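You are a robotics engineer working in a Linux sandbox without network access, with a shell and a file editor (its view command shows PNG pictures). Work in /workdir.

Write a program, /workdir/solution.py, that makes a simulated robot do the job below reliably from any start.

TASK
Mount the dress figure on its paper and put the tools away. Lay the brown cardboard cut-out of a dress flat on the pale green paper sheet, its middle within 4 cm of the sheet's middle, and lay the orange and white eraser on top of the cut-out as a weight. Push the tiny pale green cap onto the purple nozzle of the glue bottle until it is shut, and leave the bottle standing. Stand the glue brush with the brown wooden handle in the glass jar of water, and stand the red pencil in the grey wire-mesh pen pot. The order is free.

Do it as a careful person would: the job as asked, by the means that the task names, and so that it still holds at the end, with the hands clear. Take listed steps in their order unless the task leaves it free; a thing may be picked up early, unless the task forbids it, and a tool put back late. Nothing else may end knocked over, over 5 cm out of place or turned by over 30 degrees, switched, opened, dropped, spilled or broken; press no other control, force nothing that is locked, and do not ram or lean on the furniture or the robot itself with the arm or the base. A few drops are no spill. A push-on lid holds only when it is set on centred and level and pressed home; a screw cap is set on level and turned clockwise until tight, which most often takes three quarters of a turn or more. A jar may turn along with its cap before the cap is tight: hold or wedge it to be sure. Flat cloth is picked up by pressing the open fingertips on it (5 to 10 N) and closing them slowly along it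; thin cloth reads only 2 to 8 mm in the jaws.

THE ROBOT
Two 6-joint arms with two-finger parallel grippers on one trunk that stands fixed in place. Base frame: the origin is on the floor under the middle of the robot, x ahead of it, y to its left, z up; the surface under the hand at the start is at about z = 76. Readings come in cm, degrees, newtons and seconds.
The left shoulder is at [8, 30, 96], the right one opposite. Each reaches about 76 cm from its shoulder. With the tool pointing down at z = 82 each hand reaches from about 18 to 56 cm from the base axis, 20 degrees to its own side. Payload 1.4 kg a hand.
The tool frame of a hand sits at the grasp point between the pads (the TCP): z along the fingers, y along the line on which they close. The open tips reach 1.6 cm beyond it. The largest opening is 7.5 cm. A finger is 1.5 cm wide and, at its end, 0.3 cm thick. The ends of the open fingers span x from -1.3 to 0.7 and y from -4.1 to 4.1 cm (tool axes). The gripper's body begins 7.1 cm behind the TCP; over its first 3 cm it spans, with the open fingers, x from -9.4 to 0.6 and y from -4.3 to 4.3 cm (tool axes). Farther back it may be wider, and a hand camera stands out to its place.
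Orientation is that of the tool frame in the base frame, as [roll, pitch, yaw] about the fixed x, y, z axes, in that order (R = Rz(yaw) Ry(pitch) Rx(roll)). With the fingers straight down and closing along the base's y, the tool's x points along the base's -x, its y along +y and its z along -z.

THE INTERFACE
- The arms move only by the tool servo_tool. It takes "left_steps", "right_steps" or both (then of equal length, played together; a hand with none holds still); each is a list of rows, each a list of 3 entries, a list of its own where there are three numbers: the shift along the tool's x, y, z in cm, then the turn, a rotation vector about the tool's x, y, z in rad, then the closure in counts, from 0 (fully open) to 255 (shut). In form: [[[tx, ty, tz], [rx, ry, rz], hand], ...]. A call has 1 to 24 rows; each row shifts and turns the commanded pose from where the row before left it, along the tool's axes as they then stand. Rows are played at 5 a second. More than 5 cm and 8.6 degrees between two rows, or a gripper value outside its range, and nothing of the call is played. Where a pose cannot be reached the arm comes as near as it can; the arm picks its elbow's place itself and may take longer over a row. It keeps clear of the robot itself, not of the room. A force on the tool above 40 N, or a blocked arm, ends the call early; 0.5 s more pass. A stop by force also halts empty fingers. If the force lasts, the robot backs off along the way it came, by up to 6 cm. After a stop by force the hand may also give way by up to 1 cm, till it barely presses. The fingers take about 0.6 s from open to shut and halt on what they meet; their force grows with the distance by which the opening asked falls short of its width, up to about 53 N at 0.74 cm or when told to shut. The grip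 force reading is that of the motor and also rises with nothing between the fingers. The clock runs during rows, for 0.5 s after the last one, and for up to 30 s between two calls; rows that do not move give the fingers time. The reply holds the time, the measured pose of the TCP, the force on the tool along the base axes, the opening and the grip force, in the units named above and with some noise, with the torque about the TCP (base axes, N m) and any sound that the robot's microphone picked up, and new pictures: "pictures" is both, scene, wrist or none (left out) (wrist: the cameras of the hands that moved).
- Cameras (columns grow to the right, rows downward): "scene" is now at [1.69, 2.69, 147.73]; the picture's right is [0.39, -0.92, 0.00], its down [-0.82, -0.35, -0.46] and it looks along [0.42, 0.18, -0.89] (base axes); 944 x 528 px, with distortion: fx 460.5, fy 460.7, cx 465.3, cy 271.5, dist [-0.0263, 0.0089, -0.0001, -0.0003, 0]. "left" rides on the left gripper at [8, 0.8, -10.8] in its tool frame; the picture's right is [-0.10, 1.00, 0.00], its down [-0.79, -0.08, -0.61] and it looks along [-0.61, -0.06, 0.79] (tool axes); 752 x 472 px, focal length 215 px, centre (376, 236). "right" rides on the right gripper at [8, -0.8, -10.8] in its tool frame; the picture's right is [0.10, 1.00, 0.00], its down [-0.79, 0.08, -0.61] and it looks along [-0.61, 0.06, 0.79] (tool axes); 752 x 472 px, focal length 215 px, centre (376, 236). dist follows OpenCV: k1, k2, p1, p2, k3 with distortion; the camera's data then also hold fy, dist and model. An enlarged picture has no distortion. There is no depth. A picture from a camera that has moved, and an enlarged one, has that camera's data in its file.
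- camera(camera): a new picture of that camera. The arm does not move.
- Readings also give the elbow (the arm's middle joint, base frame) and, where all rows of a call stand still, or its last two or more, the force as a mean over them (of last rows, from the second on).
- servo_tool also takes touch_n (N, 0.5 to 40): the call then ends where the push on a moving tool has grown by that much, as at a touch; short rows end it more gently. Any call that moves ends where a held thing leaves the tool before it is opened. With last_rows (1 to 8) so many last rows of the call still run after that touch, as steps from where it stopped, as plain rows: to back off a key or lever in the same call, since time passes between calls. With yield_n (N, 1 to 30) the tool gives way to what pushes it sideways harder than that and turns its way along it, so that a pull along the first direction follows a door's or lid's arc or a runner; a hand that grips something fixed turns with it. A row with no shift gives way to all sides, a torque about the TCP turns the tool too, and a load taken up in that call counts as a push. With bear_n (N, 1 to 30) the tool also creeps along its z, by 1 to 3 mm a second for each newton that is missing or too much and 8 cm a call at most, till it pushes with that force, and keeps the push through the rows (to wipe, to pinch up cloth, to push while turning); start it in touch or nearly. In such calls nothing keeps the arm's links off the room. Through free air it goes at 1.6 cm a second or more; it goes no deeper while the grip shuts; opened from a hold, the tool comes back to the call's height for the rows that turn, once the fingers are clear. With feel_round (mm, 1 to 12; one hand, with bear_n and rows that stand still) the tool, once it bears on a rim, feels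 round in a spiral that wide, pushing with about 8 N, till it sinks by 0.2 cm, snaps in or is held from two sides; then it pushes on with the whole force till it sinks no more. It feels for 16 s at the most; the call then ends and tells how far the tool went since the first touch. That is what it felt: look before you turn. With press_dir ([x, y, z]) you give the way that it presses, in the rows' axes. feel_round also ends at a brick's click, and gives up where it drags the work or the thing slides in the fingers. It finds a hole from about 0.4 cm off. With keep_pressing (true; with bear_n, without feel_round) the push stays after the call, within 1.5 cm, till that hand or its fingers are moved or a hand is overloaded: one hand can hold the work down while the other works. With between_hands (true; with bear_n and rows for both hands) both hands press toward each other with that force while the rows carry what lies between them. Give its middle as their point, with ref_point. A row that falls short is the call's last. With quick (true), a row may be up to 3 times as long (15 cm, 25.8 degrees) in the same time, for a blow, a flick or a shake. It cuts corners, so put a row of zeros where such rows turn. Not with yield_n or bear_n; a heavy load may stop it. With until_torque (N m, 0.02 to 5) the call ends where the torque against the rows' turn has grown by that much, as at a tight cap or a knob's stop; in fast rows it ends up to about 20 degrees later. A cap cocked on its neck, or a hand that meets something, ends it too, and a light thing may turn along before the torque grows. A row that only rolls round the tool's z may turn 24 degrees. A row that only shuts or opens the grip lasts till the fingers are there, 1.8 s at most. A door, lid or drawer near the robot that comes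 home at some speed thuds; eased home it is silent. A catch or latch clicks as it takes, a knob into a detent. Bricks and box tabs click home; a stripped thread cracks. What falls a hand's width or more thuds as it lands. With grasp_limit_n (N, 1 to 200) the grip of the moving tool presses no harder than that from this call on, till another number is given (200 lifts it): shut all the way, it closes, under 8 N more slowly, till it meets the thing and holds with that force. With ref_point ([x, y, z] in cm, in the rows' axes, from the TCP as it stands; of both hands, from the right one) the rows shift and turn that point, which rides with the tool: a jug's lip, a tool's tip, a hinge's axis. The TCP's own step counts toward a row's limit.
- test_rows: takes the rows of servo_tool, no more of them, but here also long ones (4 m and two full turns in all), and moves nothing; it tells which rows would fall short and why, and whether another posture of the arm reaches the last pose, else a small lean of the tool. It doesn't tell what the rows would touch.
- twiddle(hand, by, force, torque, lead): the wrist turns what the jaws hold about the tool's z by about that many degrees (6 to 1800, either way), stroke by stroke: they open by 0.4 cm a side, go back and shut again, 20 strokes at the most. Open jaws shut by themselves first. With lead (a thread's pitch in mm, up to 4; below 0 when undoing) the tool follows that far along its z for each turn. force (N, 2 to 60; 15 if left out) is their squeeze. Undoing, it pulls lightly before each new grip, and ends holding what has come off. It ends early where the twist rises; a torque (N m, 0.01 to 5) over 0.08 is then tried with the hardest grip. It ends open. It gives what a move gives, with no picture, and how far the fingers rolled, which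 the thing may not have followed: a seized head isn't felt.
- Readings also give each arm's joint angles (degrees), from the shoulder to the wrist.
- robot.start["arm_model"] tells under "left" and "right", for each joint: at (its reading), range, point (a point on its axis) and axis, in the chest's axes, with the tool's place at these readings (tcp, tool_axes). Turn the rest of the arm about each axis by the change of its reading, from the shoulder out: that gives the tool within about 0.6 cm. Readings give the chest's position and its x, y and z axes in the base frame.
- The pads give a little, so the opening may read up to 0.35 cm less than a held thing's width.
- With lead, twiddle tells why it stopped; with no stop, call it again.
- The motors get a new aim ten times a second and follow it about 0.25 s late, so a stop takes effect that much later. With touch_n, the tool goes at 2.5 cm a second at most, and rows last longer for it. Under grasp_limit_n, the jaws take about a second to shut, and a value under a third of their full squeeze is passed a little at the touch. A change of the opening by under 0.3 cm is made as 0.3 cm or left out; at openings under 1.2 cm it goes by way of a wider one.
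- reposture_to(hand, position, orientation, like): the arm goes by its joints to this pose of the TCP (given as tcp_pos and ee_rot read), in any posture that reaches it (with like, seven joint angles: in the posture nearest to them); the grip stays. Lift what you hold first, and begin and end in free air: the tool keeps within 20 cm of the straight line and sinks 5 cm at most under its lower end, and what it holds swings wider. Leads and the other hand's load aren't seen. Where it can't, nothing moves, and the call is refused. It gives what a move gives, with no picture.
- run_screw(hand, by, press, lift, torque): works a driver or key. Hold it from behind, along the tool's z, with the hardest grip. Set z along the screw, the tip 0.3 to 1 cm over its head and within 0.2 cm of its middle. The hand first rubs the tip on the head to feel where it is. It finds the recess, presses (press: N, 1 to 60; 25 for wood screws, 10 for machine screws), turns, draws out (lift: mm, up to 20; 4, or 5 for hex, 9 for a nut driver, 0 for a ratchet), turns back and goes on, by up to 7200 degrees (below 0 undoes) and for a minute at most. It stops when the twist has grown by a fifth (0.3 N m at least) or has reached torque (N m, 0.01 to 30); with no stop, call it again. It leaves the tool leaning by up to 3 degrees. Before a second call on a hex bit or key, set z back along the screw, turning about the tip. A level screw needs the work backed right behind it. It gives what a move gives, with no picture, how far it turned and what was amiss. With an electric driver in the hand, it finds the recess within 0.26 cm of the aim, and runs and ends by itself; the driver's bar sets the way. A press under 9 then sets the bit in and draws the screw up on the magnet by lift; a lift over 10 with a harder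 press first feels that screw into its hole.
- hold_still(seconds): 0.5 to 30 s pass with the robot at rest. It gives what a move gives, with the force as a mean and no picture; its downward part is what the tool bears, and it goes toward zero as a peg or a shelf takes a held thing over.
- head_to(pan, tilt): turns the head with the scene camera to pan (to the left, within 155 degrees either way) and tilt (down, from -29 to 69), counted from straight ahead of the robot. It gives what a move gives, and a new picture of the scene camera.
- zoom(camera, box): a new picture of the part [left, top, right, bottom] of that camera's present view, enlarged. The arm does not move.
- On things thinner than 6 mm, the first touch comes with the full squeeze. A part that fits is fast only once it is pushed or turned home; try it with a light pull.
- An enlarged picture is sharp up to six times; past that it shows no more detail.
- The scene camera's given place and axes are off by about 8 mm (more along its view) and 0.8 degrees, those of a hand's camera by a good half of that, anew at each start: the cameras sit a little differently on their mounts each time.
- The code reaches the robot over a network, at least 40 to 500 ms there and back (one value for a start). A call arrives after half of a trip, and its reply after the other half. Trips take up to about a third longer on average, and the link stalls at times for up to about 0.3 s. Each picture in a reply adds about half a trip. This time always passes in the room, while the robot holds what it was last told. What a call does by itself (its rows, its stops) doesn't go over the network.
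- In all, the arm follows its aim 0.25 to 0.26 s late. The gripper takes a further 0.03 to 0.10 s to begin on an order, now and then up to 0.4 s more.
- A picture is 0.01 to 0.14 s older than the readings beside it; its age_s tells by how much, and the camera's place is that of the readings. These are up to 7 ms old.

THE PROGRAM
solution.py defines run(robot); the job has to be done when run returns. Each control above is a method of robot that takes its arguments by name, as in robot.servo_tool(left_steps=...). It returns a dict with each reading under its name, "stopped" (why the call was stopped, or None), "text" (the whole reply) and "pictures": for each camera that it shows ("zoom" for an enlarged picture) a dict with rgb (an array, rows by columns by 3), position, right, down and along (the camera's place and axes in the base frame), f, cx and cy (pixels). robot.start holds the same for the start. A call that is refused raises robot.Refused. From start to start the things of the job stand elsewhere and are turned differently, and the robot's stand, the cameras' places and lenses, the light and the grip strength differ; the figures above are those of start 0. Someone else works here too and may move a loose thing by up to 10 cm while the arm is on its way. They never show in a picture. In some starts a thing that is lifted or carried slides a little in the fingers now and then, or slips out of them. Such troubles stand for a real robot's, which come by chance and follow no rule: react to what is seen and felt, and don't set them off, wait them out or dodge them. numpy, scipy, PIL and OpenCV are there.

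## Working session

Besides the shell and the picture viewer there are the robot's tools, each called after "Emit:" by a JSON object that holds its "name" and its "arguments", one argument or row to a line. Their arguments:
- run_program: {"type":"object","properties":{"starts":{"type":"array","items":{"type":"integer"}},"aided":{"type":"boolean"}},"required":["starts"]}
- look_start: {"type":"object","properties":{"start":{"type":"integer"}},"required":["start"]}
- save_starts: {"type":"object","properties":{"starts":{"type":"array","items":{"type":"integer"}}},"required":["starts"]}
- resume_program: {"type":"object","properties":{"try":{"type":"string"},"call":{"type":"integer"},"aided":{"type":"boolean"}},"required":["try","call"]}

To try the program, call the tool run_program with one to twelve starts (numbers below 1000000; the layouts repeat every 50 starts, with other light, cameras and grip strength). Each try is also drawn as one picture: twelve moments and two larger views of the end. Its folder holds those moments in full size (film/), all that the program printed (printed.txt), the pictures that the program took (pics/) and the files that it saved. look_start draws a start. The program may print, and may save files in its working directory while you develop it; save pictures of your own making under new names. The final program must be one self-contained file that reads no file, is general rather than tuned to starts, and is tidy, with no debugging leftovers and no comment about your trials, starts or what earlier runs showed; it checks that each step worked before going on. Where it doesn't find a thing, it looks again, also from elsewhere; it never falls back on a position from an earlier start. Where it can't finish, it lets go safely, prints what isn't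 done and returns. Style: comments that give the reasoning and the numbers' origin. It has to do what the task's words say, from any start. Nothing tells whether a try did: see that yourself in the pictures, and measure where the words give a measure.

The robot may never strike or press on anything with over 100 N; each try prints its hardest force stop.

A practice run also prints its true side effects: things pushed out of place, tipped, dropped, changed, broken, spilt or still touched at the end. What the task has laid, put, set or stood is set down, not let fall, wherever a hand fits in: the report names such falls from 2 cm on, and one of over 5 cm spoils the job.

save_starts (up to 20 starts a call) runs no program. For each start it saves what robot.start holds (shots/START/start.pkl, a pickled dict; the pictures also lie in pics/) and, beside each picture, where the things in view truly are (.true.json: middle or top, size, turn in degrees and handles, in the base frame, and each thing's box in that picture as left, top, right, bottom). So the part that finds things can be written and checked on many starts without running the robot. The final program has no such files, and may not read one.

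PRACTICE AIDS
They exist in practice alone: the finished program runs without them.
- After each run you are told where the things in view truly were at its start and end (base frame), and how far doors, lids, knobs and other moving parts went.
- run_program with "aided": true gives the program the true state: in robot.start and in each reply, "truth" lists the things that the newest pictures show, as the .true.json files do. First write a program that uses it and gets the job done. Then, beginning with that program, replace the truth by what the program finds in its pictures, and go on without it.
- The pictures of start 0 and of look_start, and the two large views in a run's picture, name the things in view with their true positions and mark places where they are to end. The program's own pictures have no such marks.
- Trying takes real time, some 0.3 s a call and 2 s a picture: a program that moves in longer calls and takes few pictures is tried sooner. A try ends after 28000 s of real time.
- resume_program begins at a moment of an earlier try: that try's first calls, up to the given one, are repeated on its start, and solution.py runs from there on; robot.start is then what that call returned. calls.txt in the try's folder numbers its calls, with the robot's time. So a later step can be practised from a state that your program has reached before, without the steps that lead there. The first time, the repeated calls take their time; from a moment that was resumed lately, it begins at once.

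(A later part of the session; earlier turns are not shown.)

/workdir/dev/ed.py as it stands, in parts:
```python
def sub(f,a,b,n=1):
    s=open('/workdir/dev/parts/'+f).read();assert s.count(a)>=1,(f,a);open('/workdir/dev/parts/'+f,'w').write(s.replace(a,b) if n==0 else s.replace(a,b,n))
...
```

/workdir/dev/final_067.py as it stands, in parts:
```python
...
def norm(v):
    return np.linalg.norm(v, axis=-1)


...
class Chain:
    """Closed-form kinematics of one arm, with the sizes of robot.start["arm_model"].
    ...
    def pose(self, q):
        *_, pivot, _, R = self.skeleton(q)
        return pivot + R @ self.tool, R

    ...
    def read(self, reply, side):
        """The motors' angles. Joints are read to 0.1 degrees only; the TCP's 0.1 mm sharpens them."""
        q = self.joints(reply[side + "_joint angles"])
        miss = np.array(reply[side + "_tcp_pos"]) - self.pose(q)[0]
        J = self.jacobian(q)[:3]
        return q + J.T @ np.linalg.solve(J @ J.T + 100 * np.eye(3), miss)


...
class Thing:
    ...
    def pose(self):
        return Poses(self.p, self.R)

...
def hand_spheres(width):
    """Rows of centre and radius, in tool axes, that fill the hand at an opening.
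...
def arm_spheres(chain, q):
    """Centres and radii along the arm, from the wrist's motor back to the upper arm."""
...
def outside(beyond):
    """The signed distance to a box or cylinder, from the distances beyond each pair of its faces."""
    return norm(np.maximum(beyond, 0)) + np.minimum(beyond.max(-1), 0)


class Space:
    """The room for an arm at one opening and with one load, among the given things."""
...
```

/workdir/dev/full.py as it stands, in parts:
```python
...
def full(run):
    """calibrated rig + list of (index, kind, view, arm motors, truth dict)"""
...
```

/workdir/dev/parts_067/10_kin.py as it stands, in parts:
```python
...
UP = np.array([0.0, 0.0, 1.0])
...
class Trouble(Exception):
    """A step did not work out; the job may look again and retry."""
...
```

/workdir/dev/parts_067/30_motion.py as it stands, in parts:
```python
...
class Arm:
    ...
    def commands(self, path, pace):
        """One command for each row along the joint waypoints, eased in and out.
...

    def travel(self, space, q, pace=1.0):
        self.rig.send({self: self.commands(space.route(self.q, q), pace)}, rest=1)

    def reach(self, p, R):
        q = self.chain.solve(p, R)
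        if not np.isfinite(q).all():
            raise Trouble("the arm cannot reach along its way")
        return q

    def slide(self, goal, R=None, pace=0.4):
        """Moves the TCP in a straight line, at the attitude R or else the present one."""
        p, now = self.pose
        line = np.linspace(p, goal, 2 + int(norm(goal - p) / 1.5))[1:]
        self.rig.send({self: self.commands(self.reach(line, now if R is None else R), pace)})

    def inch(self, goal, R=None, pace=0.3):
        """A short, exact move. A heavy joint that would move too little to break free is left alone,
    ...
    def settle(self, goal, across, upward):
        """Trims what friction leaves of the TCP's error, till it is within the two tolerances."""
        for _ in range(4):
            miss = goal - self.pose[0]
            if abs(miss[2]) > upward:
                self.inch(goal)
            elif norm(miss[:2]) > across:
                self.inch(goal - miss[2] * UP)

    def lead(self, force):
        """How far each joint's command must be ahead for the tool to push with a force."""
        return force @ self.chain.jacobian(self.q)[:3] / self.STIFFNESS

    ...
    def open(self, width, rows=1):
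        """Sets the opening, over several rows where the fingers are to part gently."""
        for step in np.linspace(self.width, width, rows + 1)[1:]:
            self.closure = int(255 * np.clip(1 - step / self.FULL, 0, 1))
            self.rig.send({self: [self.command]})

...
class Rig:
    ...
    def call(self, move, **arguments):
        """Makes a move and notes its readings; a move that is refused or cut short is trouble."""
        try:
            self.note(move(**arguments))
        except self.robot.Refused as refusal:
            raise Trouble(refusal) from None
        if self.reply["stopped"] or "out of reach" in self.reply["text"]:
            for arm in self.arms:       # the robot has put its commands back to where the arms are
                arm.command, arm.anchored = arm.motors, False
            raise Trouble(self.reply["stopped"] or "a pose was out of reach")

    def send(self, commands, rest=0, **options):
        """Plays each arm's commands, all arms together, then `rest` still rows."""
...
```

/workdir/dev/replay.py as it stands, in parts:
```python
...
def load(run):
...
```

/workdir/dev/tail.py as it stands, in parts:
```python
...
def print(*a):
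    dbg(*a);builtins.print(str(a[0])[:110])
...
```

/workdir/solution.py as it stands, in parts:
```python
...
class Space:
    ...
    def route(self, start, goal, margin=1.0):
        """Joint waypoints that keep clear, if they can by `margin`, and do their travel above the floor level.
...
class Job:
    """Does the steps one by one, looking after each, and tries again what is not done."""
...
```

```bash
cd /workdir; cat dev/parts/10_kin.py | sed -n 1,174p; cat dev/rec.py; cat dev/tail.py | head -60
```

```text
"""Mounts the dress figure on its paper and puts the tools away.

The arms' readings are off by several degrees, so the program first fits arms and cameras to each
other. It then finds each thing by its coloured outline, and for each step chooses the arm and the
hold that suit both the grasp and the release. A thing that cannot be taken to its place in one go
is first raked nearer or set aside. The hand's camera measures a thing again just before the grasp,
the grip and the place are checked before the jaws open, and the head looks the table over after
each step; what it finds undone is done again.
"""

import contextlib
import copy
import itertools

import cv2
import numpy as np
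from scipy import ndimage
from scipy.sparse.csgraph import dijkstra
from scipy.spatial.transform import Rotation

# Lengths are in cm, angles in radians unless a name or a comment says degrees.
TABLE = 76.0
EDGE, PLATE_LEVELS = 15.3, (80.0, 86.0)     # the plate that bears the arms juts over the table: its front and its faces
UP = np.array([0.0, 0.0, 1.0])
DOWN = np.diag([-1.0, 1.0, -1.0])       # the tool's axes with the fingers straight down
rad = np.radians


class Trouble(Exception):
    """A step did not work out; the job may look again and retry."""


# ---------------------------------------------------------------- geometry

def norm(v):
    return np.linalg.norm(v, axis=-1)


def unit(v):
    return np.asarray(v) / np.maximum(norm(v), 1e-9)[..., None]


def turn(axis, angle):
    """Rotation matrices about x, y or z (axis 0, 1, 2), one for each angle."""
    angle = np.asarray(angle, float)
    i, j = (axis + 1) % 3, (axis + 2) % 3
    R = np.zeros(angle.shape + (3, 3))
    R[..., axis, axis] = 1
    R[..., i, i] = R[..., j, j] = np.cos(angle)
    R[..., j, i] = np.sin(angle)
    R[..., i, j] = -np.sin(angle)
    return R


def rot(vector):
    return Rotation.from_rotvec(vector).as_matrix()


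def rotvec(R):
    return Rotation.from_matrix(R).as_rotvec()


def ramp(x, zero, one):
    return (np.clip(x, min(zero, one), max(zero, one)) - zero) / (one - zero)


def apply(R, v):
    """R @ v for stacks of matrices and of vectors."""
    return (R @ np.asarray(v, float)[..., None])[..., 0]


def inverse(R):
    return np.swapaxes(R, -1, -2)


def heading(yaw):
    return np.stack([np.cos(yaw), np.sin(yaw), np.zeros_like(yaw)], -1)


def grid(*axes):
    """All combinations of the values on the axes, as one flat array for each axis."""
    return [a.ravel() for a in np.meshgrid(*[np.asarray(a, float) for a in axes], indexing="ij")]


def covered(rays, ways, radii):
    """Which unit rays from an eye meet any of the spheres; `ways` lead from the eye to their centres."""
    return np.any(rays @ inverse(ways) > np.sqrt(np.maximum(norm(ways) ** 2 - radii**2, 0))[..., None, :], -1)


class Poses:
    """One pose or a stack of them, with a cost for each."""

    def __init__(self, p, R, cost=0.0):
        self.p, self.R = np.asarray(p, float), np.asarray(R, float)
        self.cost = cost + np.zeros(self.p.shape[:-1])

    def __getitem__(self, k):
        return Poses(self.p[k], self.R[k], self.cost[k])


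class Chain:
    """Closed-form kinematics of one arm, with the sizes of robot.start["arm_model"].

    The joints are counted alike for both arms: azimuth, shoulder, elbow, wrist pitch,
    wrist swing (0 is straight) and roll. Within the joints' ranges a pose has one solution.
    """

    USED = [0, 1, 3, 4, 5, 6]           # the readings hold a seventh joint that is fixed

    def __init__(self, start, side):
        model = start["arm_model"][side]
        mirror = 1.0 if side == "left" else -1.0
        self.sign = np.array([-mirror, 1, 1, 1, -mirror, -mirror])
        limits = self.joints(np.transpose(model["range"]))
        self.low, self.high = limits.min(0), limits.max(0)
        at = self.joints(model["at"])
        base, shoulder, elbow, wrist, swing, _ = (np.array(model["point"])[self.USED]
                                                  + start["chest position"])
        self.base = np.array([base[0], base[1], shoulder[2]])
        self.lead = norm(shoulder - self.base)
        self.upper, self.fore = norm(elbow - shoulder), norm(wrist - elbow)
        self.bend = np.arccos((wrist - elbow)[2] / self.fore) - at[1] - at[2]
        link = apply(turn(2, at[0]) @ turn(1, at[1:4].sum()), UP)
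        self.link = (swing - wrist) @ link
        tcp = np.array(model["tcp"]) + start["chest position"]
        self.tool = np.array(model["tool_axes"]) @ (tcp - wrist - self.link * link) * [1, 0, 1]

    def joints(self, readings):
        return rad(np.asarray(readings, float)[..., self.USED] - [0, 0, 0, 0, 90, 0]) * self.sign

    def skeleton(self, q):
        """Shoulder, elbow, wrist and the hand's pivot; the axes of the wrist link and the tool."""
        q = np.asarray(q, float)
        plane = turn(2, q[..., 0])
        shoulder = self.base + self.lead * plane[..., 0]
        elbow = shoulder + self.upper * (plane @ turn(1, q[..., 1]))[..., 2]
        wrist = elbow + self.fore * (plane @ turn(1, q[..., 1] + q[..., 2] + self.bend))[..., 2]
        link = plane @ turn(1, q[..., 1:4].sum(-1))
        pivot = wrist + self.link * link[..., 2]
        return shoulder, elbow, wrist, pivot, link, link @ turn(0, q[..., 4]) @ turn(2, q[..., 5])

    def pose(self, q):
        *_, pivot, _, R = self.skeleton(q)
        return pivot + R @ self.tool, R

    def solve(self, p, R):
        """The joints for a pose; out of reach, the elbow's angle is NaN."""
        pivot = p - R @ self.tool - self.base
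        azimuth = np.arctan2(pivot[..., 1], pivot[..., 0])
        M = turn(2, -azimuth) @ R
        swing = np.arcsin(np.clip(-M[..., 1, 2], -1, 1))
        pitch = np.arctan2(M[..., 0, 2], M[..., 2, 2]) % (2 * np.pi)
        roll = np.arctan2(M[..., 1, 0], M[..., 1, 1])
        out = norm(pivot[..., :2]) - self.lead - self.link * np.sin(pitch)
        up = pivot[..., 2] - self.link * np.cos(pitch)
        cosine = (out**2 + up**2 - self.upper**2 - self.fore**2) / (2 * self.upper * self.fore)
        fold = np.arccos(np.where(np.abs(cosine) <= 1, cosine, np.nan))
        shoulder = np.arctan2(out, up) - np.arctan2(self.fore * np.sin(fold),
                                                    self.upper + self.fore * np.cos(fold))
        elbow = fold - self.bend
        return np.stack([azimuth, shoulder, elbow, pitch - shoulder - elbow, swing, roll], -1)

    def jacobian(self, q):
        """Shift and turn of the tool (6 rows) for each joint (6 columns)."""
        p, R = self.pose(q)
        ps, Rs = self.pose(q + 1e-4 * np.eye(6))
        return np.hstack([ps - p, rotvec(Rs @ R.T)]).T / 1e-4

    def read(self, reply, side):
        """The motors' angles. Joints are read to 0.1 degrees only; the TCP's 0.1 mm sharpens them."""
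        q = self.joints(reply[side + "_joint angles"])
        miss = np.array(reply[side + "_tcp_pos"]) - self.pose(q)[0]
        J = self.jacobian(q)[:3]
        return q + J.T @ np.linalg.solve(J @ J.T + 100 * np.eye(3), miss)
import pickle
class Rec:
    def __init__(s,r): s.r=r;s.start=r.start;s.log=[];s.Refused=r.Refused;s.f=open('log.pkl','wb');s.f.write(b']');s.add('start',{},r.start)
    def add(s,n,k,o):
        s.f.write(pickle.dumps((n,k,o),3)[:-1]+b'a.');s.f.flush();s.f.seek(-1,1);s.log.append((n,k,{'truth':o.get('truth',[])}))
    def __getattr__(s,n):
        def f(**k):
            o=getattr(s.r,n)(**k);s.add(n,k,o);return o
        return f

import time,builtins,traceback
NAME={'sheet':'green paper sheet','cut-out':'cardboard dress cut-out','eraser':'eraser','pencil':'pencil','brush':'glue brush','cap':'glue bottle cap','bottle':'glue bottle','jar':'brush water jar','pot':'pen pot'}
_dbg=open('debug.txt','w');_rob=[]
def dbg(*a): builtins.print(len(_rob[0].log)-1,*a,file=_dbg,flush=True)
def print(*a):
    dbg(*a);builtins.print(str(a[0])[:110])
def _true(name):
    for n,k,x in _rob[0].log[::-1]:
        for t in x.get('truth',[]):
            if t['name']==NAME.get(name): return t['centre'],t.get('yaw'),t.get('tilt')
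def _wrap(owner,name,after):
    f=getattr(owner,name) if owner else globals()[name]
    def g(*a,**k):
        r=f(*a,**k)
        try: after(r,*a)
        except Exception as e: dbg('dbgerr',name,e)
        return r
    setattr(owner,name,g) if owner else globals().__setitem__(name,g)
_last=[0]
_wrap(None,'best_fit',lambda r,*a:_last.append(f'{r[0]:.2f}/{r[1]:.2f} {r[2]}'))
def _spot(r,s,t,v,*a):
    dbg('   spot',t.name+'*'*(t.shape is not t.shapes[0]),'hand' if len(v)==1 and v[0].arm else len(v),r,*_last[1:],_true(t.name));del _last[1:]
_wrap(Scout,'spot',_spot)
_wrap(Scout,'remains',lambda r,s,t,arm:dbg('   remains',t.name,round(float(r),2)))
def _slid(r,s,t,arm,h):
    if not t.shape.stick: return
    p,R=arm.pose;c=_true(t.name);n=r or h
    dbg('  SLID' if r else '  noslid',t.name,f'obsc {Space(arm,[],arm.width).obscurity(arm.q,h):.2f}',c and p+R@n.p-c[0],r and (r.p-h.p,round(float(np.degrees(rotvec(r.R@h.R.T))[1]))))
_wrap(Scout,'slid',_slid)
for _c in (CapBottle,StandIn): _wrap(_c,'set_down',lambda r,s,arm,tool:r or dbg('  NOT DOWN',s.thing.name,arm.pose[0]-tool.p))
_wrap(Scout,'measure',lambda r,s,t,arm:dbg('  measure',t.name,r))
_wrap(Step,'plan',lambda r,s,a:dbg(' plan',type(s).__name__,s.thing.name,round(float(r[0]),1),r[1] and r[1].side))
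_wrap(None,'plan_rake',lambda r,s,*a:dbg(' drag',s.thing.name,round(float(r[0]),1),r[1] and r[1].side,r[1] and np.diff(tool_at(s.thing.pose,r[2]).p[[0,-1]],axis=0)))
_wrap(Arm,'lift_off',lambda r,s:dbg('  lift_off',s.pose[0]))
_wrap(Scout,'make_way',lambda r,s,sp,*a:dbg('  make_way',sp.arm.pose[0]))
def _held(tag):
    def f(r,job,step,*a):
        _,arm,hold=job.held;p,R=arm.pose
        dbg(tag,step.thing.name,arm.side[0],f'tilt{np.degrees(np.arccos(-R[2,2])):.0f} w{arm.width}','bel',p+R@hold.p,'true',_true(step.thing.name),'tgt',step.target and (step.target.p,_true(step.target.name)))
    return f
_wrap(Job,'pick',_held('lifted'));_wrap(Job,'bring',_held('over'))
def run(robot):
    np.set_printoptions(suppress=True,precision=2,linewidth=200)
    robot=Rec(robot);_rob.append(robot)
    try: Job(robot).do()
    except Exception: builtins.print(traceback.format_exc()[-600:]);dbg(traceback.format_exc())
    import resource;dbg('peak MB',resource.getrusage(resource.RUSAGE_SELF).ru_maxrss>>10)
```

```bash
cd /workdir; python3 - <<'E'
import pickle,glob,re
n=0
for f in sorted(glob.glob('runs/*/log.pkl')):
    run=f.split('/')[1]
    if int(run[:3])<13: continue
    try: log=pickle.load(open(f,'rb'))
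    except Exception as e: print(run,'ERR');continue
    n+=1
    for i,(nm,k,r) in enumerate(log):
        t=r.get('text','') if isinstance(r,dict) else ''
        for line in t.split('\n'):
            if 'out of reach' in line:
                s=line.split()[0]
                print(run,i,nm,line[:200].replace('hand out of reach, approached as far as the arm can',''),r.get(s+'_tcp_pos'),r.get(s+'_ee_rot'))
print(n)
E
grep -l "out of reach" runs/*/printed.txt | tr '\n' ' '
```

```text
016_start180 138 servo_tool left : row 3 (row 3: joint 4 at its end (1 is at the shoulder); short by 1.1 cm and 3.0 degrees) [43.3, 62.53, 101.84] [161.8, 0.1, 152.2]
026_start379 89 servo_tool right : row 1 (row 1: the arm would meet the robot's body; short by 0.4 cm and 1.0 degrees) [17.31, -19.24, 79.73] [-172.9, -18.0, -176.6]
033_start429 92 servo_tool right : row 1 (row 1: the arm would meet the robot's body; short by 0.3 cm and 1.0 degrees) [17.4, -19.3, 79.79] [-175.1, -17.9, -172.6]
037_start479 83 servo_tool right : row 1 (row 1: the arm would meet the robot's body; short by 0.6 cm and 1.0 degrees) [17.48, -19.45, 79.73] [-173.0, -17.8, -170.9]
069_start579 96 servo_tool right : row 2 (row 2: the arm would meet the robot's body; short by 0.6 cm and 0.0 degrees) [17.27, -19.82, 79.86] [-174.7, -18.0, -176.5]
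069_start629 96 servo_tool right : row 3 (row 3: the arm would meet the robot's body; short by 0.5 cm and 0.0 degrees) [17.18, -19.84, 79.67] [-174.8, -18.5, -175.7]
069_start629 97 servo_tool right : row 2 (row 2: the arm would meet the robot's body; short by 0.6 cm and 0.0 degrees) [17.56, -19.57, 80.76] [-175.2, -17.5, -175.7]
174
runs/016_start180/printed.txt runs/067_start579/printed.txt runs/069_start579/printed.txt runs/069_start629/printed.txt 
```

```bash
cd /workdir; cat > dev/t_body.py <<'E'
import pickle,glob,re,sys,numpy as np
exec(open('/workdir/dev/final_067.py').read())
np.set_printoptions(suppress=True,precision=2,linewidth=200)
rows=[]
for f in sorted(glob.glob('/workdir/runs/*/log.pkl')):
    run=f.split('/')[3]
    if int(run[:3])<16 or int(run.split('start')[1])%50 not in (27,29): continue
    log=pickle.load(open(f,'rb'));st=log[0][2]
    ch={s:Chain(st,s) for s in ('left','right')}
    for i,(nm,k,r) in enumerate(log):
        if nm!='servo_tool': continue
        for s in ('left','right'):
            if s+'_steps' not in k: continue
            q=ch[s].read(r,s);p,R=ch[s].pose(q)
            H=hand_spheres(r[s+'_width']);pts=p+H[:,:3]@R.T;L,lr=arm_spheres(ch[s],q)
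            P=np.vstack([pts,L]);rr=np.r_[H[:,3],lr]
            g=outside(np.abs(P-Space.PLATE[0])-Space.PLATE[1])-rr
            gp=np.full(len(P),99.)
            for middle,axis,half,radius in Space.POSTS:
                al=(P-middle)@axis
                gp=np.minimum(gp,outside(np.stack([np.abs(al)-half,norm(P-middle-al[:,None]*axis)-radius],-1))-rr)
            j=g.argmin();jp=gp.argmin()
            bad="robot's body" in r['text']
            if g.min()<2.0 or bad: print(run,i,s[0],'BAD' if bad else '   ',f'plate {g.min():.2f} sph {j} {np.vstack([H[:,:3],L*0])[j]} at {P[j]} post {gp.min():.2f} {jp}',p,r[s+'_ee_rot'],r[s+'_width'],r[s+'_joint angles'][3])
E
python3 dev/t_body.py | awk '{print}' | cut -c1-190 | grep -E "^(069|037|033|026)" | head -120
```

```text
026_start379 63 r     plate 1.60 sph 48 [  8.8   0.  -11.9] at [ 13.47 -22.03  90.4 ] post 2.62 48 [ 20.05 -18.82  77.53] [177.5, -7.0, -158.1] 1.2 140.1
026_start379 64 r     plate 1.61 sph 48 [  8.8   0.  -11.9] at [ 13.5  -22.01  90.41] post 2.66 48 [ 20.08 -18.82  77.55] [177.7, -7.0, -157.9] 1.2 140.0
026_start379 65 r     plate 1.78 sph 48 [  8.8   0.  -11.9] at [ 13.36 -21.98  90.58] post 2.58 48 [ 20.03 -18.7   77.78] [177.3, -6.4, -158.3] 1.2 140.4
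026_start379 67 r     plate 1.79 sph 48 [  8.8   0.  -11.9] at [ 13.25 -22.07  90.59] post 2.45 48 [ 19.99 -18.8   77.82] [177.2, -6.3, -158.5] 3.11 140.8
026_start379 68 r     plate 1.84 sph 48 [  8.8   0.  -11.9] at [ 13.25 -22.07  90.64] post 2.45 48 [ 19.94 -18.8   77.85] [177.3, -6.4, -158.3] 5.01 140.7
026_start379 86 r     plate 1.36 sph 5 [0.25 1.49 0.  ] at [ 17.04 -17.75  79.72] post 5.38 48 [ 17.42 -19.21  79.82] [-172.9, -18.0, -176.6] 2.18 134.6
026_start379 89 r BAD plate 1.27 sph 5 [0.25 1.49 0.  ] at [ 16.93 -17.79  79.64] post 5.29 48 [ 17.31 -19.25  79.73] [-172.9, -18.0, -176.6] 2.18 134.9
026_start379 90 r     plate 1.43 sph 5 [0.25 1.49 0.  ] at [ 17.1  -17.85  79.66] post 5.39 48 [ 17.48 -19.31  79.76] [-172.7, -18.2, -176.7] 2.18 134.4
026_start379 91 r     plate 1.42 sph 5 [0.25 1.49 0.  ] at [ 17.1  -17.83  79.69] post 5.42 48 [ 17.47 -19.29  79.78] [-172.8, -18.3, -176.9] 2.18 134.4
026_start379 94 r     plate 1.72 sph 5 [0.25 1.49 0.  ] at [ 17.09 -17.88  78.87] post 5.43 48 [ 17.46 -19.34  78.97] [-172.6, -18.5, -177.0] 2.18 134.7
026_start379 95 r     plate 1.76 sph 11 [ 0.    1.73 -1.6 ] at [ 17.62 -17.51  79.35] post 5.34 48 [ 17.28 -19.45  78.07] [-172.4, -18.9, -177.1] 2.16 135.2
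026_start379 96 r     plate 1.69 sph 11 [ 0.    1.73 -1.6 ] at [ 17.55 -17.47  79.34] post 5.42 48 [ 17.2  -19.42  78.06] [-172.2, -19.4, -177.0] 2.16 134.8
026_start379 97 r     plate 1.72 sph 11 [ 0.    1.73 -1.6 ] at [ 17.58 -17.43  79.35] post 5.49 48 [ 17.23 -19.39  78.08] [-172.1, -19.4, -177.0] 2.16 134.6
026_start379 98 r     plate 1.74 sph 11 [ 0.    1.73 -1.6 ] at [ 17.65 -17.33  79.55] post 5.38 48 [ 17.31 -19.26  78.25] [-172.9, -18.4, -177.0] 2.16 135.3
026_start379 99 r     plate 1.69 sph 11 [ 0.    2.58 -1.6 ] at [ 17.57 -16.46  79.46] post 5.39 48 [ 17.32 -19.23  78.25] [-172.9, -18.4, -176.9] 3.85 135.3
026_start379 100 r     plate 1.57 sph 11 [ 0.    3.48 -1.6 ] at [ 17.43 -15.62  79.39] post 5.30 48 [ 17.27 -19.28  78.29] [-172.9, -18.3, -176.9] 5.66 135.6
026_start379 101 r     plate 1.18 sph 1 [0.4  3.08 1.35] at [ 16.38 -16.29  79.07] post 5.51 48 [ 17.45 -19.12  80.59] [-172.8, -17.9, -176.8] 5.66 134.0
033_start427 101 r     plate 1.72 sph 1 [0.4  2.02 1.35] at [ 17.26 -23.89  79.74] post 1.63 48 [ 19.15 -24.94  80.91] [-179.0, -19.4, -141.7] 3.55 136.8
033_start429 64 r     plate 1.59 sph 48 [  8.8   0.  -11.9] at [ 13.42 -21.82  90.39] post 2.74 48 [ 19.97 -18.68  77.49] [177.8, -7.1, -158.1] 1.22 139.9
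033_start429 65 r     plate 1.65 sph 48 [  8.8   0.  -11.9] at [ 13.53 -21.78  90.45] post 2.85 48 [ 20.06 -18.68  77.54] [177.8, -7.3, -158.1] 1.22 139.5
033_start429 66 r     plate 1.89 sph 48 [  8.8   0.  -11.9] at [ 13.48 -21.84  90.69] post 2.77 48 [ 19.98 -18.72  77.76] [177.8, -7.3, -158.1] 1.22 139.5
033_start429 67 r     plate 1.78 sph 48 [  8.8   0.  -11.9] at [ 13.59 -21.76  90.58] post 2.91 48 [ 20.12 -18.67  77.67] [178.0, -7.3, -157.9] 1.22 139.2
033_start429 68 r     plate 1.76 sph 48 [  8.8   0.  -11.9] at [ 13.64 -21.74  90.56] post 2.95 48 [ 20.16 -18.67  77.63] [178.0, -7.4, -158.0] 1.22 139.1
033_start429 70 r     plate 1.73 sph 48 [  8.8   0.  -11.9] at [ 13.65 -21.72  90.53] post 2.98 48 [ 20.2  -18.63  77.62] [178.1, -7.2, -157.8] 1.94 139.1
033_start429 71 r     plate 1.73 sph 48 [  8.8   0.  -11.9] at [ 13.65 -21.72  90.53] post 2.97 48 [ 20.19 -18.64  77.62] [178.1, -7.3, -157.9] 2.62 139.1
033_start429 89 r     plate 1.30 sph 5 [0.25 1.48 0.  ] at [ 16.99 -17.86  79.82] post 4.64 48 [ 17.45 -19.3   79.87] [-175.1, -17.9, -172.7] 2.17 135.1
033_start429 92 r BAD plate 1.26 sph 5 [0.25 1.48 0.  ] at [ 16.94 -17.87  79.74] post 4.62 48 [ 17.4  -19.3   79.79] [-175.1, -17.9, -172.6] 2.17 135.2
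033_start429 93 r     plate 1.39 sph 5 [0.25 1.48 0.  ] at [ 17.04 -17.92  79.56] post 4.68 48 [ 17.5  -19.35  79.61] [-175.0, -18.2, -172.8] 2.17 135.0
033_start429 94 r     plate 1.36 sph 5 [0.25 1.48 0.  ] at [ 17.01 -17.9   79.59] post 4.69 48 [ 17.47 -19.33  79.63] [-175.0, -18.2, -172.7] 2.17 135.0
033_start429 97 r     plate 1.62 sph 11 [ 0.    1.73 -1.6 ] at [ 17.57 -17.44  80.14] post 4.65 48 [ 17.36 -19.35  78.78] [-174.9, -18.3, -172.8] 2.17 135.5
033_start429 98 r     plate 1.62 sph 11 [ 0.    1.73 -1.6 ] at [ 17.52 -17.49  79.48] post 4.65 48 [ 17.29 -19.41  78.12] [-174.8, -18.7, -172.9] 2.17 135.7
033_start429 99 r     plate 1.65 sph 11 [ 0.    1.73 -1.6 ] at [ 17.52 -17.47  79.41] post 4.73 48 [ 17.29 -19.39  78.06] [-174.7, -19.1, -172.9] 2.17 135.4
033_start429 100 r     plate 1.76 sph 11 [ 0.    1.73 -1.6 ] at [ 17.64 -17.54  79.42] post 4.77 48 [ 17.4  -19.46  78.07] [-174.7, -19.2, -173.0] 2.17 135.1
033_start429 101 r     plate 1.69 sph 11 [ 0.    1.73 -1.6 ] at [ 17.59 -17.54  79.54] post 4.75 48 [ 17.35 -19.46  78.19] [-174.8, -19.4, -172.9] 2.17 135.0
033_start429 102 r     plate 1.73 sph 11 [ 0.    1.73 -1.6 ] at [ 17.62 -17.5   79.48] post 4.77 48 [ 17.38 -19.41  78.12] [-174.9, -19.3, -172.9] 2.17 135.0
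033_start429 103 r     plate 1.81 sph 11 [ 0.    2.08 -1.6 ] at [ 17.68 -17.11  79.41] post 4.81 48 [ 17.5  -19.36  78.07] [-175.0, -19.0, -172.8] 2.85 135.0
033_start429 104 r     plate 1.76 sph 11 [ 0.    2.42 -1.6 ] at [ 17.61 -16.8   79.32] post 4.82 48 [ 17.48 -19.39  78.02] [-174.9, -19.2, -172.9] 3.53 135.0
033_start429 105 r     plate 1.64 sph 11 [ 0.    2.42 -1.6 ] at [ 17.59 -16.81  79.88] post 4.68 48 [ 17.48 -19.4   78.57] [-174.9, -18.3, -172.8] 3.53 135.4
033_start429 106 r     plate 1.33 sph 1 [0.4  2.01 1.35] at [ 16.62 -17.58  79.14] post 4.74 48 [ 17.7  -19.35  80.46] [-175.2, -18.0, -172.8] 3.53 134.3
037_start479 58 r     plate 1.95 sph 48 [  8.8   0.  -11.9] at [ 13.51 -21.82  90.75] post 2.80 48 [ 20.06 -18.65  77.86] [177.8, -7.1, -157.8] 1.22 139.5
037_start479 60 r     plate 1.83 sph 48 [  8.8   0.  -11.9] at [ 13.42 -21.87  90.63] post 2.71 48 [ 20.   -18.71  77.76] [177.9, -7.0, -157.8] 1.91 139.8
037_start479 61 r     plate 1.80 sph 48 [  8.8   0.  -11.9] at [ 13.38 -21.9   90.6 ] post 2.66 48 [ 19.88 -18.79  77.67] [178.0, -7.4, -157.8] 2.59 139.8
037_start479 80 r     plate 1.29 sph 5 [0.25 1.52 0.  ] at [ 16.95 -18.01  79.63] post 4.68 48 [ 17.48 -19.45  79.73] [-173.0, -17.8, -170.9] 2.23 134.5
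037_start479 83 r BAD plate 1.29 sph 5 [0.25 1.52 0.  ] at [ 16.95 -18.01  79.63] post 4.68 48 [ 17.48 -19.45  79.73] [-173.0, -17.8, -170.9] 2.23 134.5
037_start479 84 r     plate 1.29 sph 5 [0.25 1.52 0.  ] at [ 16.96 -17.97  79.66] post 4.59 48 [ 17.48 -19.41  79.75] [-173.5, -17.5, -170.9] 2.23 134.8
037_start479 85 r     plate 1.29 sph 5 [0.25 1.52 0.  ] at [ 16.92 -17.97  79.52] post 4.67 48 [ 17.45 -19.41  79.61] [-173.3, -17.8, -170.9] 2.23 134.6
037_start479 88 r     plate 1.53 sph 5 [0.25 1.52 0.  ] at [ 16.91 -18.02  78.94] post 4.59 48 [ 17.43 -19.46  79.03] [-173.4, -17.6, -171.0] 2.23 135.1
037_start479 89 r     plate 1.65 sph 11 [ 0.    1.77 -1.6 ] at [ 17.58 -17.4   79.67] post 4.66 48 [ 17.47 -19.38  78.35] [-173.4, -17.6, -171.0] 2.23 135.2
037_start479 90 r     plate 1.55 sph 11 [ 0.    2.12 -1.6 ] at [ 17.45 -17.13  79.56] post 4.60 48 [ 17.42 -19.47  78.29] [-173.3, -17.9, -170.7] 2.95 135.2
037_start479 91 r     plate 1.50 sph 11 [ 0.    2.47 -1.6 ] at [ 17.4  -16.83  79.51] post 4.60 48 [ 17.43 -19.5   78.28] [-173.2, -17.8, -170.8] 3.64 135.3
037_start479 92 r     plate 1.66 sph 11 [ 0.    2.47 -1.6 ] at [ 17.61 -16.56  80.22] post 4.87 48 [ 17.64 -19.22  78.97] [-173.4, -17.5, -170.8] 3.64 134.5
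037_start479 93 r     plate 1.13 sph 1 [0.4  2.07 1.35] at [ 16.63 -17.3   79.62] post 5.06 48 [ 17.78 -19.04  81.  ] [-173.4, -17.3, -170.6] 3.64 132.9
069_start579 65 r     plate 1.85 sph 48 [  8.8   0.  -11.9] at [ 13.59 -21.93  90.65] post 2.78 48 [ 20.18 -18.79  77.77] [177.8, -7.0, -158.3] 1.21 139.6
069_start579 67 r     plate 1.78 sph 48 [  8.8   0.  -11.9] at [ 13.6  -21.82  90.58] post 2.86 48 [ 20.27 -18.71  77.74] [177.8, -6.7, -158.7] 1.91 139.6
069_start579 68 r     plate 1.77 sph 48 [  8.8   0.  -11.9] at [ 13.61 -21.83  90.57] post 2.87 48 [ 20.26 -18.72  77.72] [177.7, -6.8, -158.7] 2.61 139.6
069_start579 87 r     plate 1.33 sph 5 [0.25 1.51 0.  ] at [ 17.   -18.11  79.68] post 4.76 48 [ 17.37 -19.59  79.73] [-174.9, -18.6, -176.3] 2.22 135.6
069_start579 90 r     plate 1.69 sph 5 [0.25 1.51 0.  ] at [ 17.11 -18.29  78.96] post 4.73 48 [ 17.48 -19.77  79.03] [-174.3, -18.2, -176.7] 2.22 136.1
069_start579 91 r     plate 1.76 sph 11 [ 0.    1.76 -1.6 ] at [ 17.7  -17.9   79.74] post 4.60 48 [ 17.36 -19.83  78.39] [-174.5, -18.4, -176.7] 2.22 136.6
069_start579 93 r     plate 1.71 sph 11 [ 0.    2.11 -1.6 ] at [ 17.65 -17.53  79.71] post 4.60 48 [ 17.34 -19.81  78.39] [-174.5, -18.4, -176.6] 2.92 136.6
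069_start579 94 r     plate 1.67 sph 11 [ 0.    2.46 -1.6 ] at [ 17.59 -17.22  79.63] post 4.60 48 [ 17.31 -19.85  78.35] [-174.5, -18.5, -176.7] 3.63 136.6
069_start579 95 r     plate 1.34 sph 5 [0.25 2.21 0.  ] at [ 16.7  -17.74  78.97] post 4.39 48 [ 17.13 -19.92  79.09] [-174.5, -18.2, -176.6] 3.63 137.0
069_start579 96 r BAD plate 1.16 sph 5 [0.25 2.21 0.  ] at [ 16.84 -17.64  79.74] post 4.46 48 [ 17.27 -19.82  79.85] [-174.7, -18.0, -176.5] 3.63 136.5
069_start579 97 r     plate 1.07 sph 1 [0.4  2.06 1.35] at [ 16.62 -17.79  81.8 ] post 4.57 48 [ 17.57 -19.68  83.13] [-175.2, -17.3, -176.4] 3.63 134.0
069_start629 63 r     plate 1.84 sph 48 [  8.8   0.  -11.9] at [ 13.64 -21.89  90.64] post 2.84 48 [ 20.06 -18.8   77.67] [177.7, -7.7, -158.1] 1.22 139.2
069_start629 65 r     plate 1.83 sph 48 [  8.8   0.  -11.9] at [ 13.63 -21.92  90.63] post 2.81 48 [ 20.02 -18.82  77.65] [177.7, -7.8, -158.1] 1.92 139.2
069_start629 66 r     plate 1.79 sph 48 [  8.8   0.  -11.9] at [ 13.62 -21.88  90.59] post 2.83 48 [ 20.04 -18.77  77.62] [177.7, -7.7, -158.0] 2.62 139.3
069_start629 87 r     plate 1.25 sph 5 [0.25 1.5  0.  ] at [ 16.9  -18.13  79.61] post 4.71 48 [ 17.31 -19.6   79.66] [-174.9, -19.1, -175.2] 2.21 135.3
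069_start629 88 r     plate 1.54 sph 5 [0.25 1.5  0.  ] at [ 17.2  -18.18  79.61] post 4.66 48 [ 17.59 -19.66  79.63] [-175.8, -18.9, -175.4] 2.21 135.3
069_start629 90 r     plate 1.38 sph 5 [0.25 1.5  0.  ] at [ 16.73 -18.47  78.94] post 4.41 48 [ 17.13 -19.94  79.  ] [-174.5, -19.0, -175.4] 2.21 136.3
069_start629 91 r     plate 1.67 sph 11 [ 0.    1.75 -1.6 ] at [ 17.6  -18.    79.69] post 4.47 48 [ 17.28 -19.93  78.34] [-174.5, -18.9, -175.6] 2.21 136.4
069_start629 93 r     plate 1.57 sph 11 [ 0.   2.1 -1.6] at [ 17.48 -17.73  79.58] post 4.35 48 [ 17.21 -20.    78.26] [-174.6, -18.9, -175.4] 2.91 136.7
069_start629 94 r     plate 1.55 sph 11 [ 0.    2.46 -1.6 ] at [ 17.45 -17.39  79.55] post 4.34 48 [ 17.22 -20.02  78.27] [-174.6, -18.9, -175.5] 3.62 136.7
069_start629 95 r     plate 1.33 sph 11 [ 0.    2.46 -1.6 ] at [ 17.28 -17.36  80.03] post 4.25 48 [ 17.06 -19.99  78.74] [-174.6, -18.8, -175.3] 3.62 136.9
069_start629 96 r BAD plate 1.09 sph 5 [0.25 2.21 0.  ] at [ 16.72 -17.67  79.55] post 4.40 48 [ 17.18 -19.84  79.66] [-174.8, -18.5, -175.7] 3.62 136.4
069_start629 97 r BAD plate 1.15 sph 1 [0.4  2.06 1.35] at [ 16.58 -17.7   79.42] post 4.62 48 [ 17.56 -19.57  80.75] [-175.2, -17.5, -175.7] 3.62 135.5
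069_start679 70 r     plate 1.83 sph 48 [  8.8   0.  -11.9] at [ 13.7  -21.48  90.63] post 3.18 48 [ 20.26 -18.53  77.7 ] [178.3, -7.5, -158.5] 1.22 138.7
069_start679 72 r     plate 1.83 sph 48 [  8.8   0.  -11.9] at [ 13.69 -21.47  90.63] post 3.19 48 [ 20.25 -18.5   77.7 ] [178.3, -7.4, -158.4] 1.92 138.7
069_start679 73 r     plate 1.78 sph 48 [  8.8   0.  -11.9] at [ 13.73 -21.47  90.58] post 3.21 48 [ 20.32 -18.5   77.67] [178.3, -7.2, -158.5] 2.6 138.7
069_start679 88 r     plate 1.64 sph 5 [0.25 1.52 0.  ] at [ 17.33 -17.75  79.78] post 5.16 48 [ 17.83 -19.2   79.88] [-172.9, -17.5, -172.1] 2.24 133.6
069_start679 95 r     plate 1.86 sph 11 [ 0.    2.48 -1.6 ] at [ 17.81 -15.88  80.05] post 5.75 48 [ 17.78 -18.57  78.83] [-172.9, -17.8, -172.2] 3.65 132.9
069_start679 96 r     plate 1.33 sph 1 [0.4  2.08 1.35] at [ 16.76 -16.75  79.4 ] post 5.80 48 [ 17.87 -18.51  80.8 ] [-172.9, -17.5, -172.4] 3.65 132.0
069_start729 63 r     plate 1.68 sph 48 [  8.8   0.  -11.9] at [ 13.59 -21.75  90.48] post 2.91 48 [ 20.28 -18.65  77.65] [177.9, -6.7, -158.6] 1.23 139.6
069_start729 65 r     plate 1.63 sph 48 [  8.8   0.  -11.9] at [ 13.62 -21.73  90.43] post 2.94 48 [ 20.35 -18.62  77.62] [177.9, -6.4, -158.6] 1.93 139.6
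069_start729 66 r     plate 1.62 sph 48 [  8.8   0.  -11.9] at [ 13.63 -21.73  90.42] post 2.96 48 [ 20.36 -18.62  77.61] [177.9, -6.5, -158.6] 2.62 139.5
069_start729 87 r     plate 1.70 sph 5 [0.25 1.52 0.  ] at [ 17.35 -17.89  79.58] post 5.22 48 [ 17.73 -19.38  79.64] [-174.5, -18.6, -176.5] 2.23 134.5
069_start729 90 r     plate 1.92 sph 5 [0.25 1.52 0.  ] at [ 17.29 -18.04  78.82] post 5.14 48 [ 17.67 -19.53  78.89] [-173.9, -18.6, -176.5] 2.23 134.9
069_start729 96 r     plate 1.58 sph 1 [0.4  2.06 1.35] at [ 17.04 -17.51  79.43] post 5.26 48 [ 18.   -19.38  80.78] [-174.5, -17.9, -176.8] 3.62 133.9
```

```bash
cd /workdir; grep -n "travel(\|\.slide(\|settle(" dev/parts/40_scout.py dev/parts/20_calib.py; python3 - <<'E'
exec(open('dev/ed.py').read())
sub('10_kin.py','''    """A step did not work out; the job may look again and retry."""
''','''    """A step did not work out; the job may look again and retry."""


class Balk(Trouble):
    """The robot has cut a move short, as it keeps 1 cm from its own body."""
''')
sub('30_motion.py','''    def travel(self, space, q, pace=1.0):
        self.rig.send({self: self.commands(space.route(self.q, q), pace)}, rest=1)

''','''    def move(self, way, pace, rest=0):
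        """Follows the joint waypoints that `way` gives for a shift of the goal.

        The robot judges the gap to its plate by readings that are some millimetres off, and by
        commands that lead. Where it balks, the goal gives way, by steps that friction does not swallow.
        """
        for away in (0, 0.4, 0.8, 1.2):
            with contextlib.suppress(Balk):
                return self.rig.send({self: self.commands(way(np.array([away, 0, 0])), pace)}, rest)
        raise Trouble("the arm would meet the robot's body")

    def travel(self, space, q, pace=1.0):
        p, R = self.chain.pose(q)
        self.move(lambda shift: space.route(self.q, self.reach(p + shift, R) if shift.any() else q), pace, rest=1)

''')
sub('30_motion.py','''        p, now = self.pose
        line = np.linspace(p, goal, 2 + int(norm(goal - p) / 1.5))[1:]
        self.rig.send({self: self.commands(self.reach(line, now if R is None else R), pace)})
''','''        R, count = self.pose[1] if R is None else R, 2 + int(norm(goal - self.pose[0]) / 1.5)
        self.move(lambda shift: self.reach(np.linspace(self.pose[0], goal + shift, count)[1:], R), pace)
''')
sub('30_motion.py','''        """Trims what friction leaves of the TCP's error, till it is within the two tolerances."""
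        for _ in range(4):
            miss = goal - self.pose[0]
            if abs(miss[2]) > upward:
                self.inch(goal)
            elif norm(miss[:2]) > across:
                self.inch(goal - miss[2] * UP)
''','''        """Trims what friction leaves of the TCP's error, till it is within the two tolerances or the robot balks."""
        with contextlib.suppress(Balk):
            for _ in range(4):
                miss = goal - self.pose[0]
                if abs(miss[2]) > upward:
                    self.inch(goal)
                elif norm(miss[:2]) > across:
                    self.inch(goal - miss[2] * UP)
''')
sub('30_motion.py','''            raise Trouble(self.reply["stopped"] or "a pose was out of reach")
''','''            kind = Balk if "robot's body" in self.reply["text"] and not self.reply["stopped"] else Trouble
            raise kind(self.reply["stopped"] or "a pose was out of reach")
''')
E
sh dev/build.sh; cat >> solution.py <<'E'
_init=Job.__init__
def _i(s,r):
    _init(s,r);s.steps=s.steps[:2]
Job.__init__=_i
E
awk 'length>120' dev/parts/*.py; cat runs/067_start579/printed.txt
```

```text
dev/parts/40_scout.py:62:                arm.travel(Space(arm, self.things, arm.width), q)
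dev/parts/40_scout.py:96:        arm.travel(space, q[cost.argmin()])
dev/parts/40_scout.py:182:        space.arm.travel(space, q[cost.argmin()], 0.7)
Looking again: stopped in row 7 (right hand): the force on the tool passed its limit at 40 N (the readings are from after the stop); the commanded pose is now the measured one
Looking again: a pose was out of reach
Looking again: a pose was out of reach
Looking again: a pose was out of reach
Looking again: a pose was out of reach
Looking again: a pose was out of reach
Looking again: the jaws did not close on the eraser
Looking again: a pose was out of reach
Looking again: a pose was out of reach
Looking again: stopped in row 6 (right hand): the held thing left the tool; the commanded pose is now the measured one
Not done: lay the eraser on the cut-out
```

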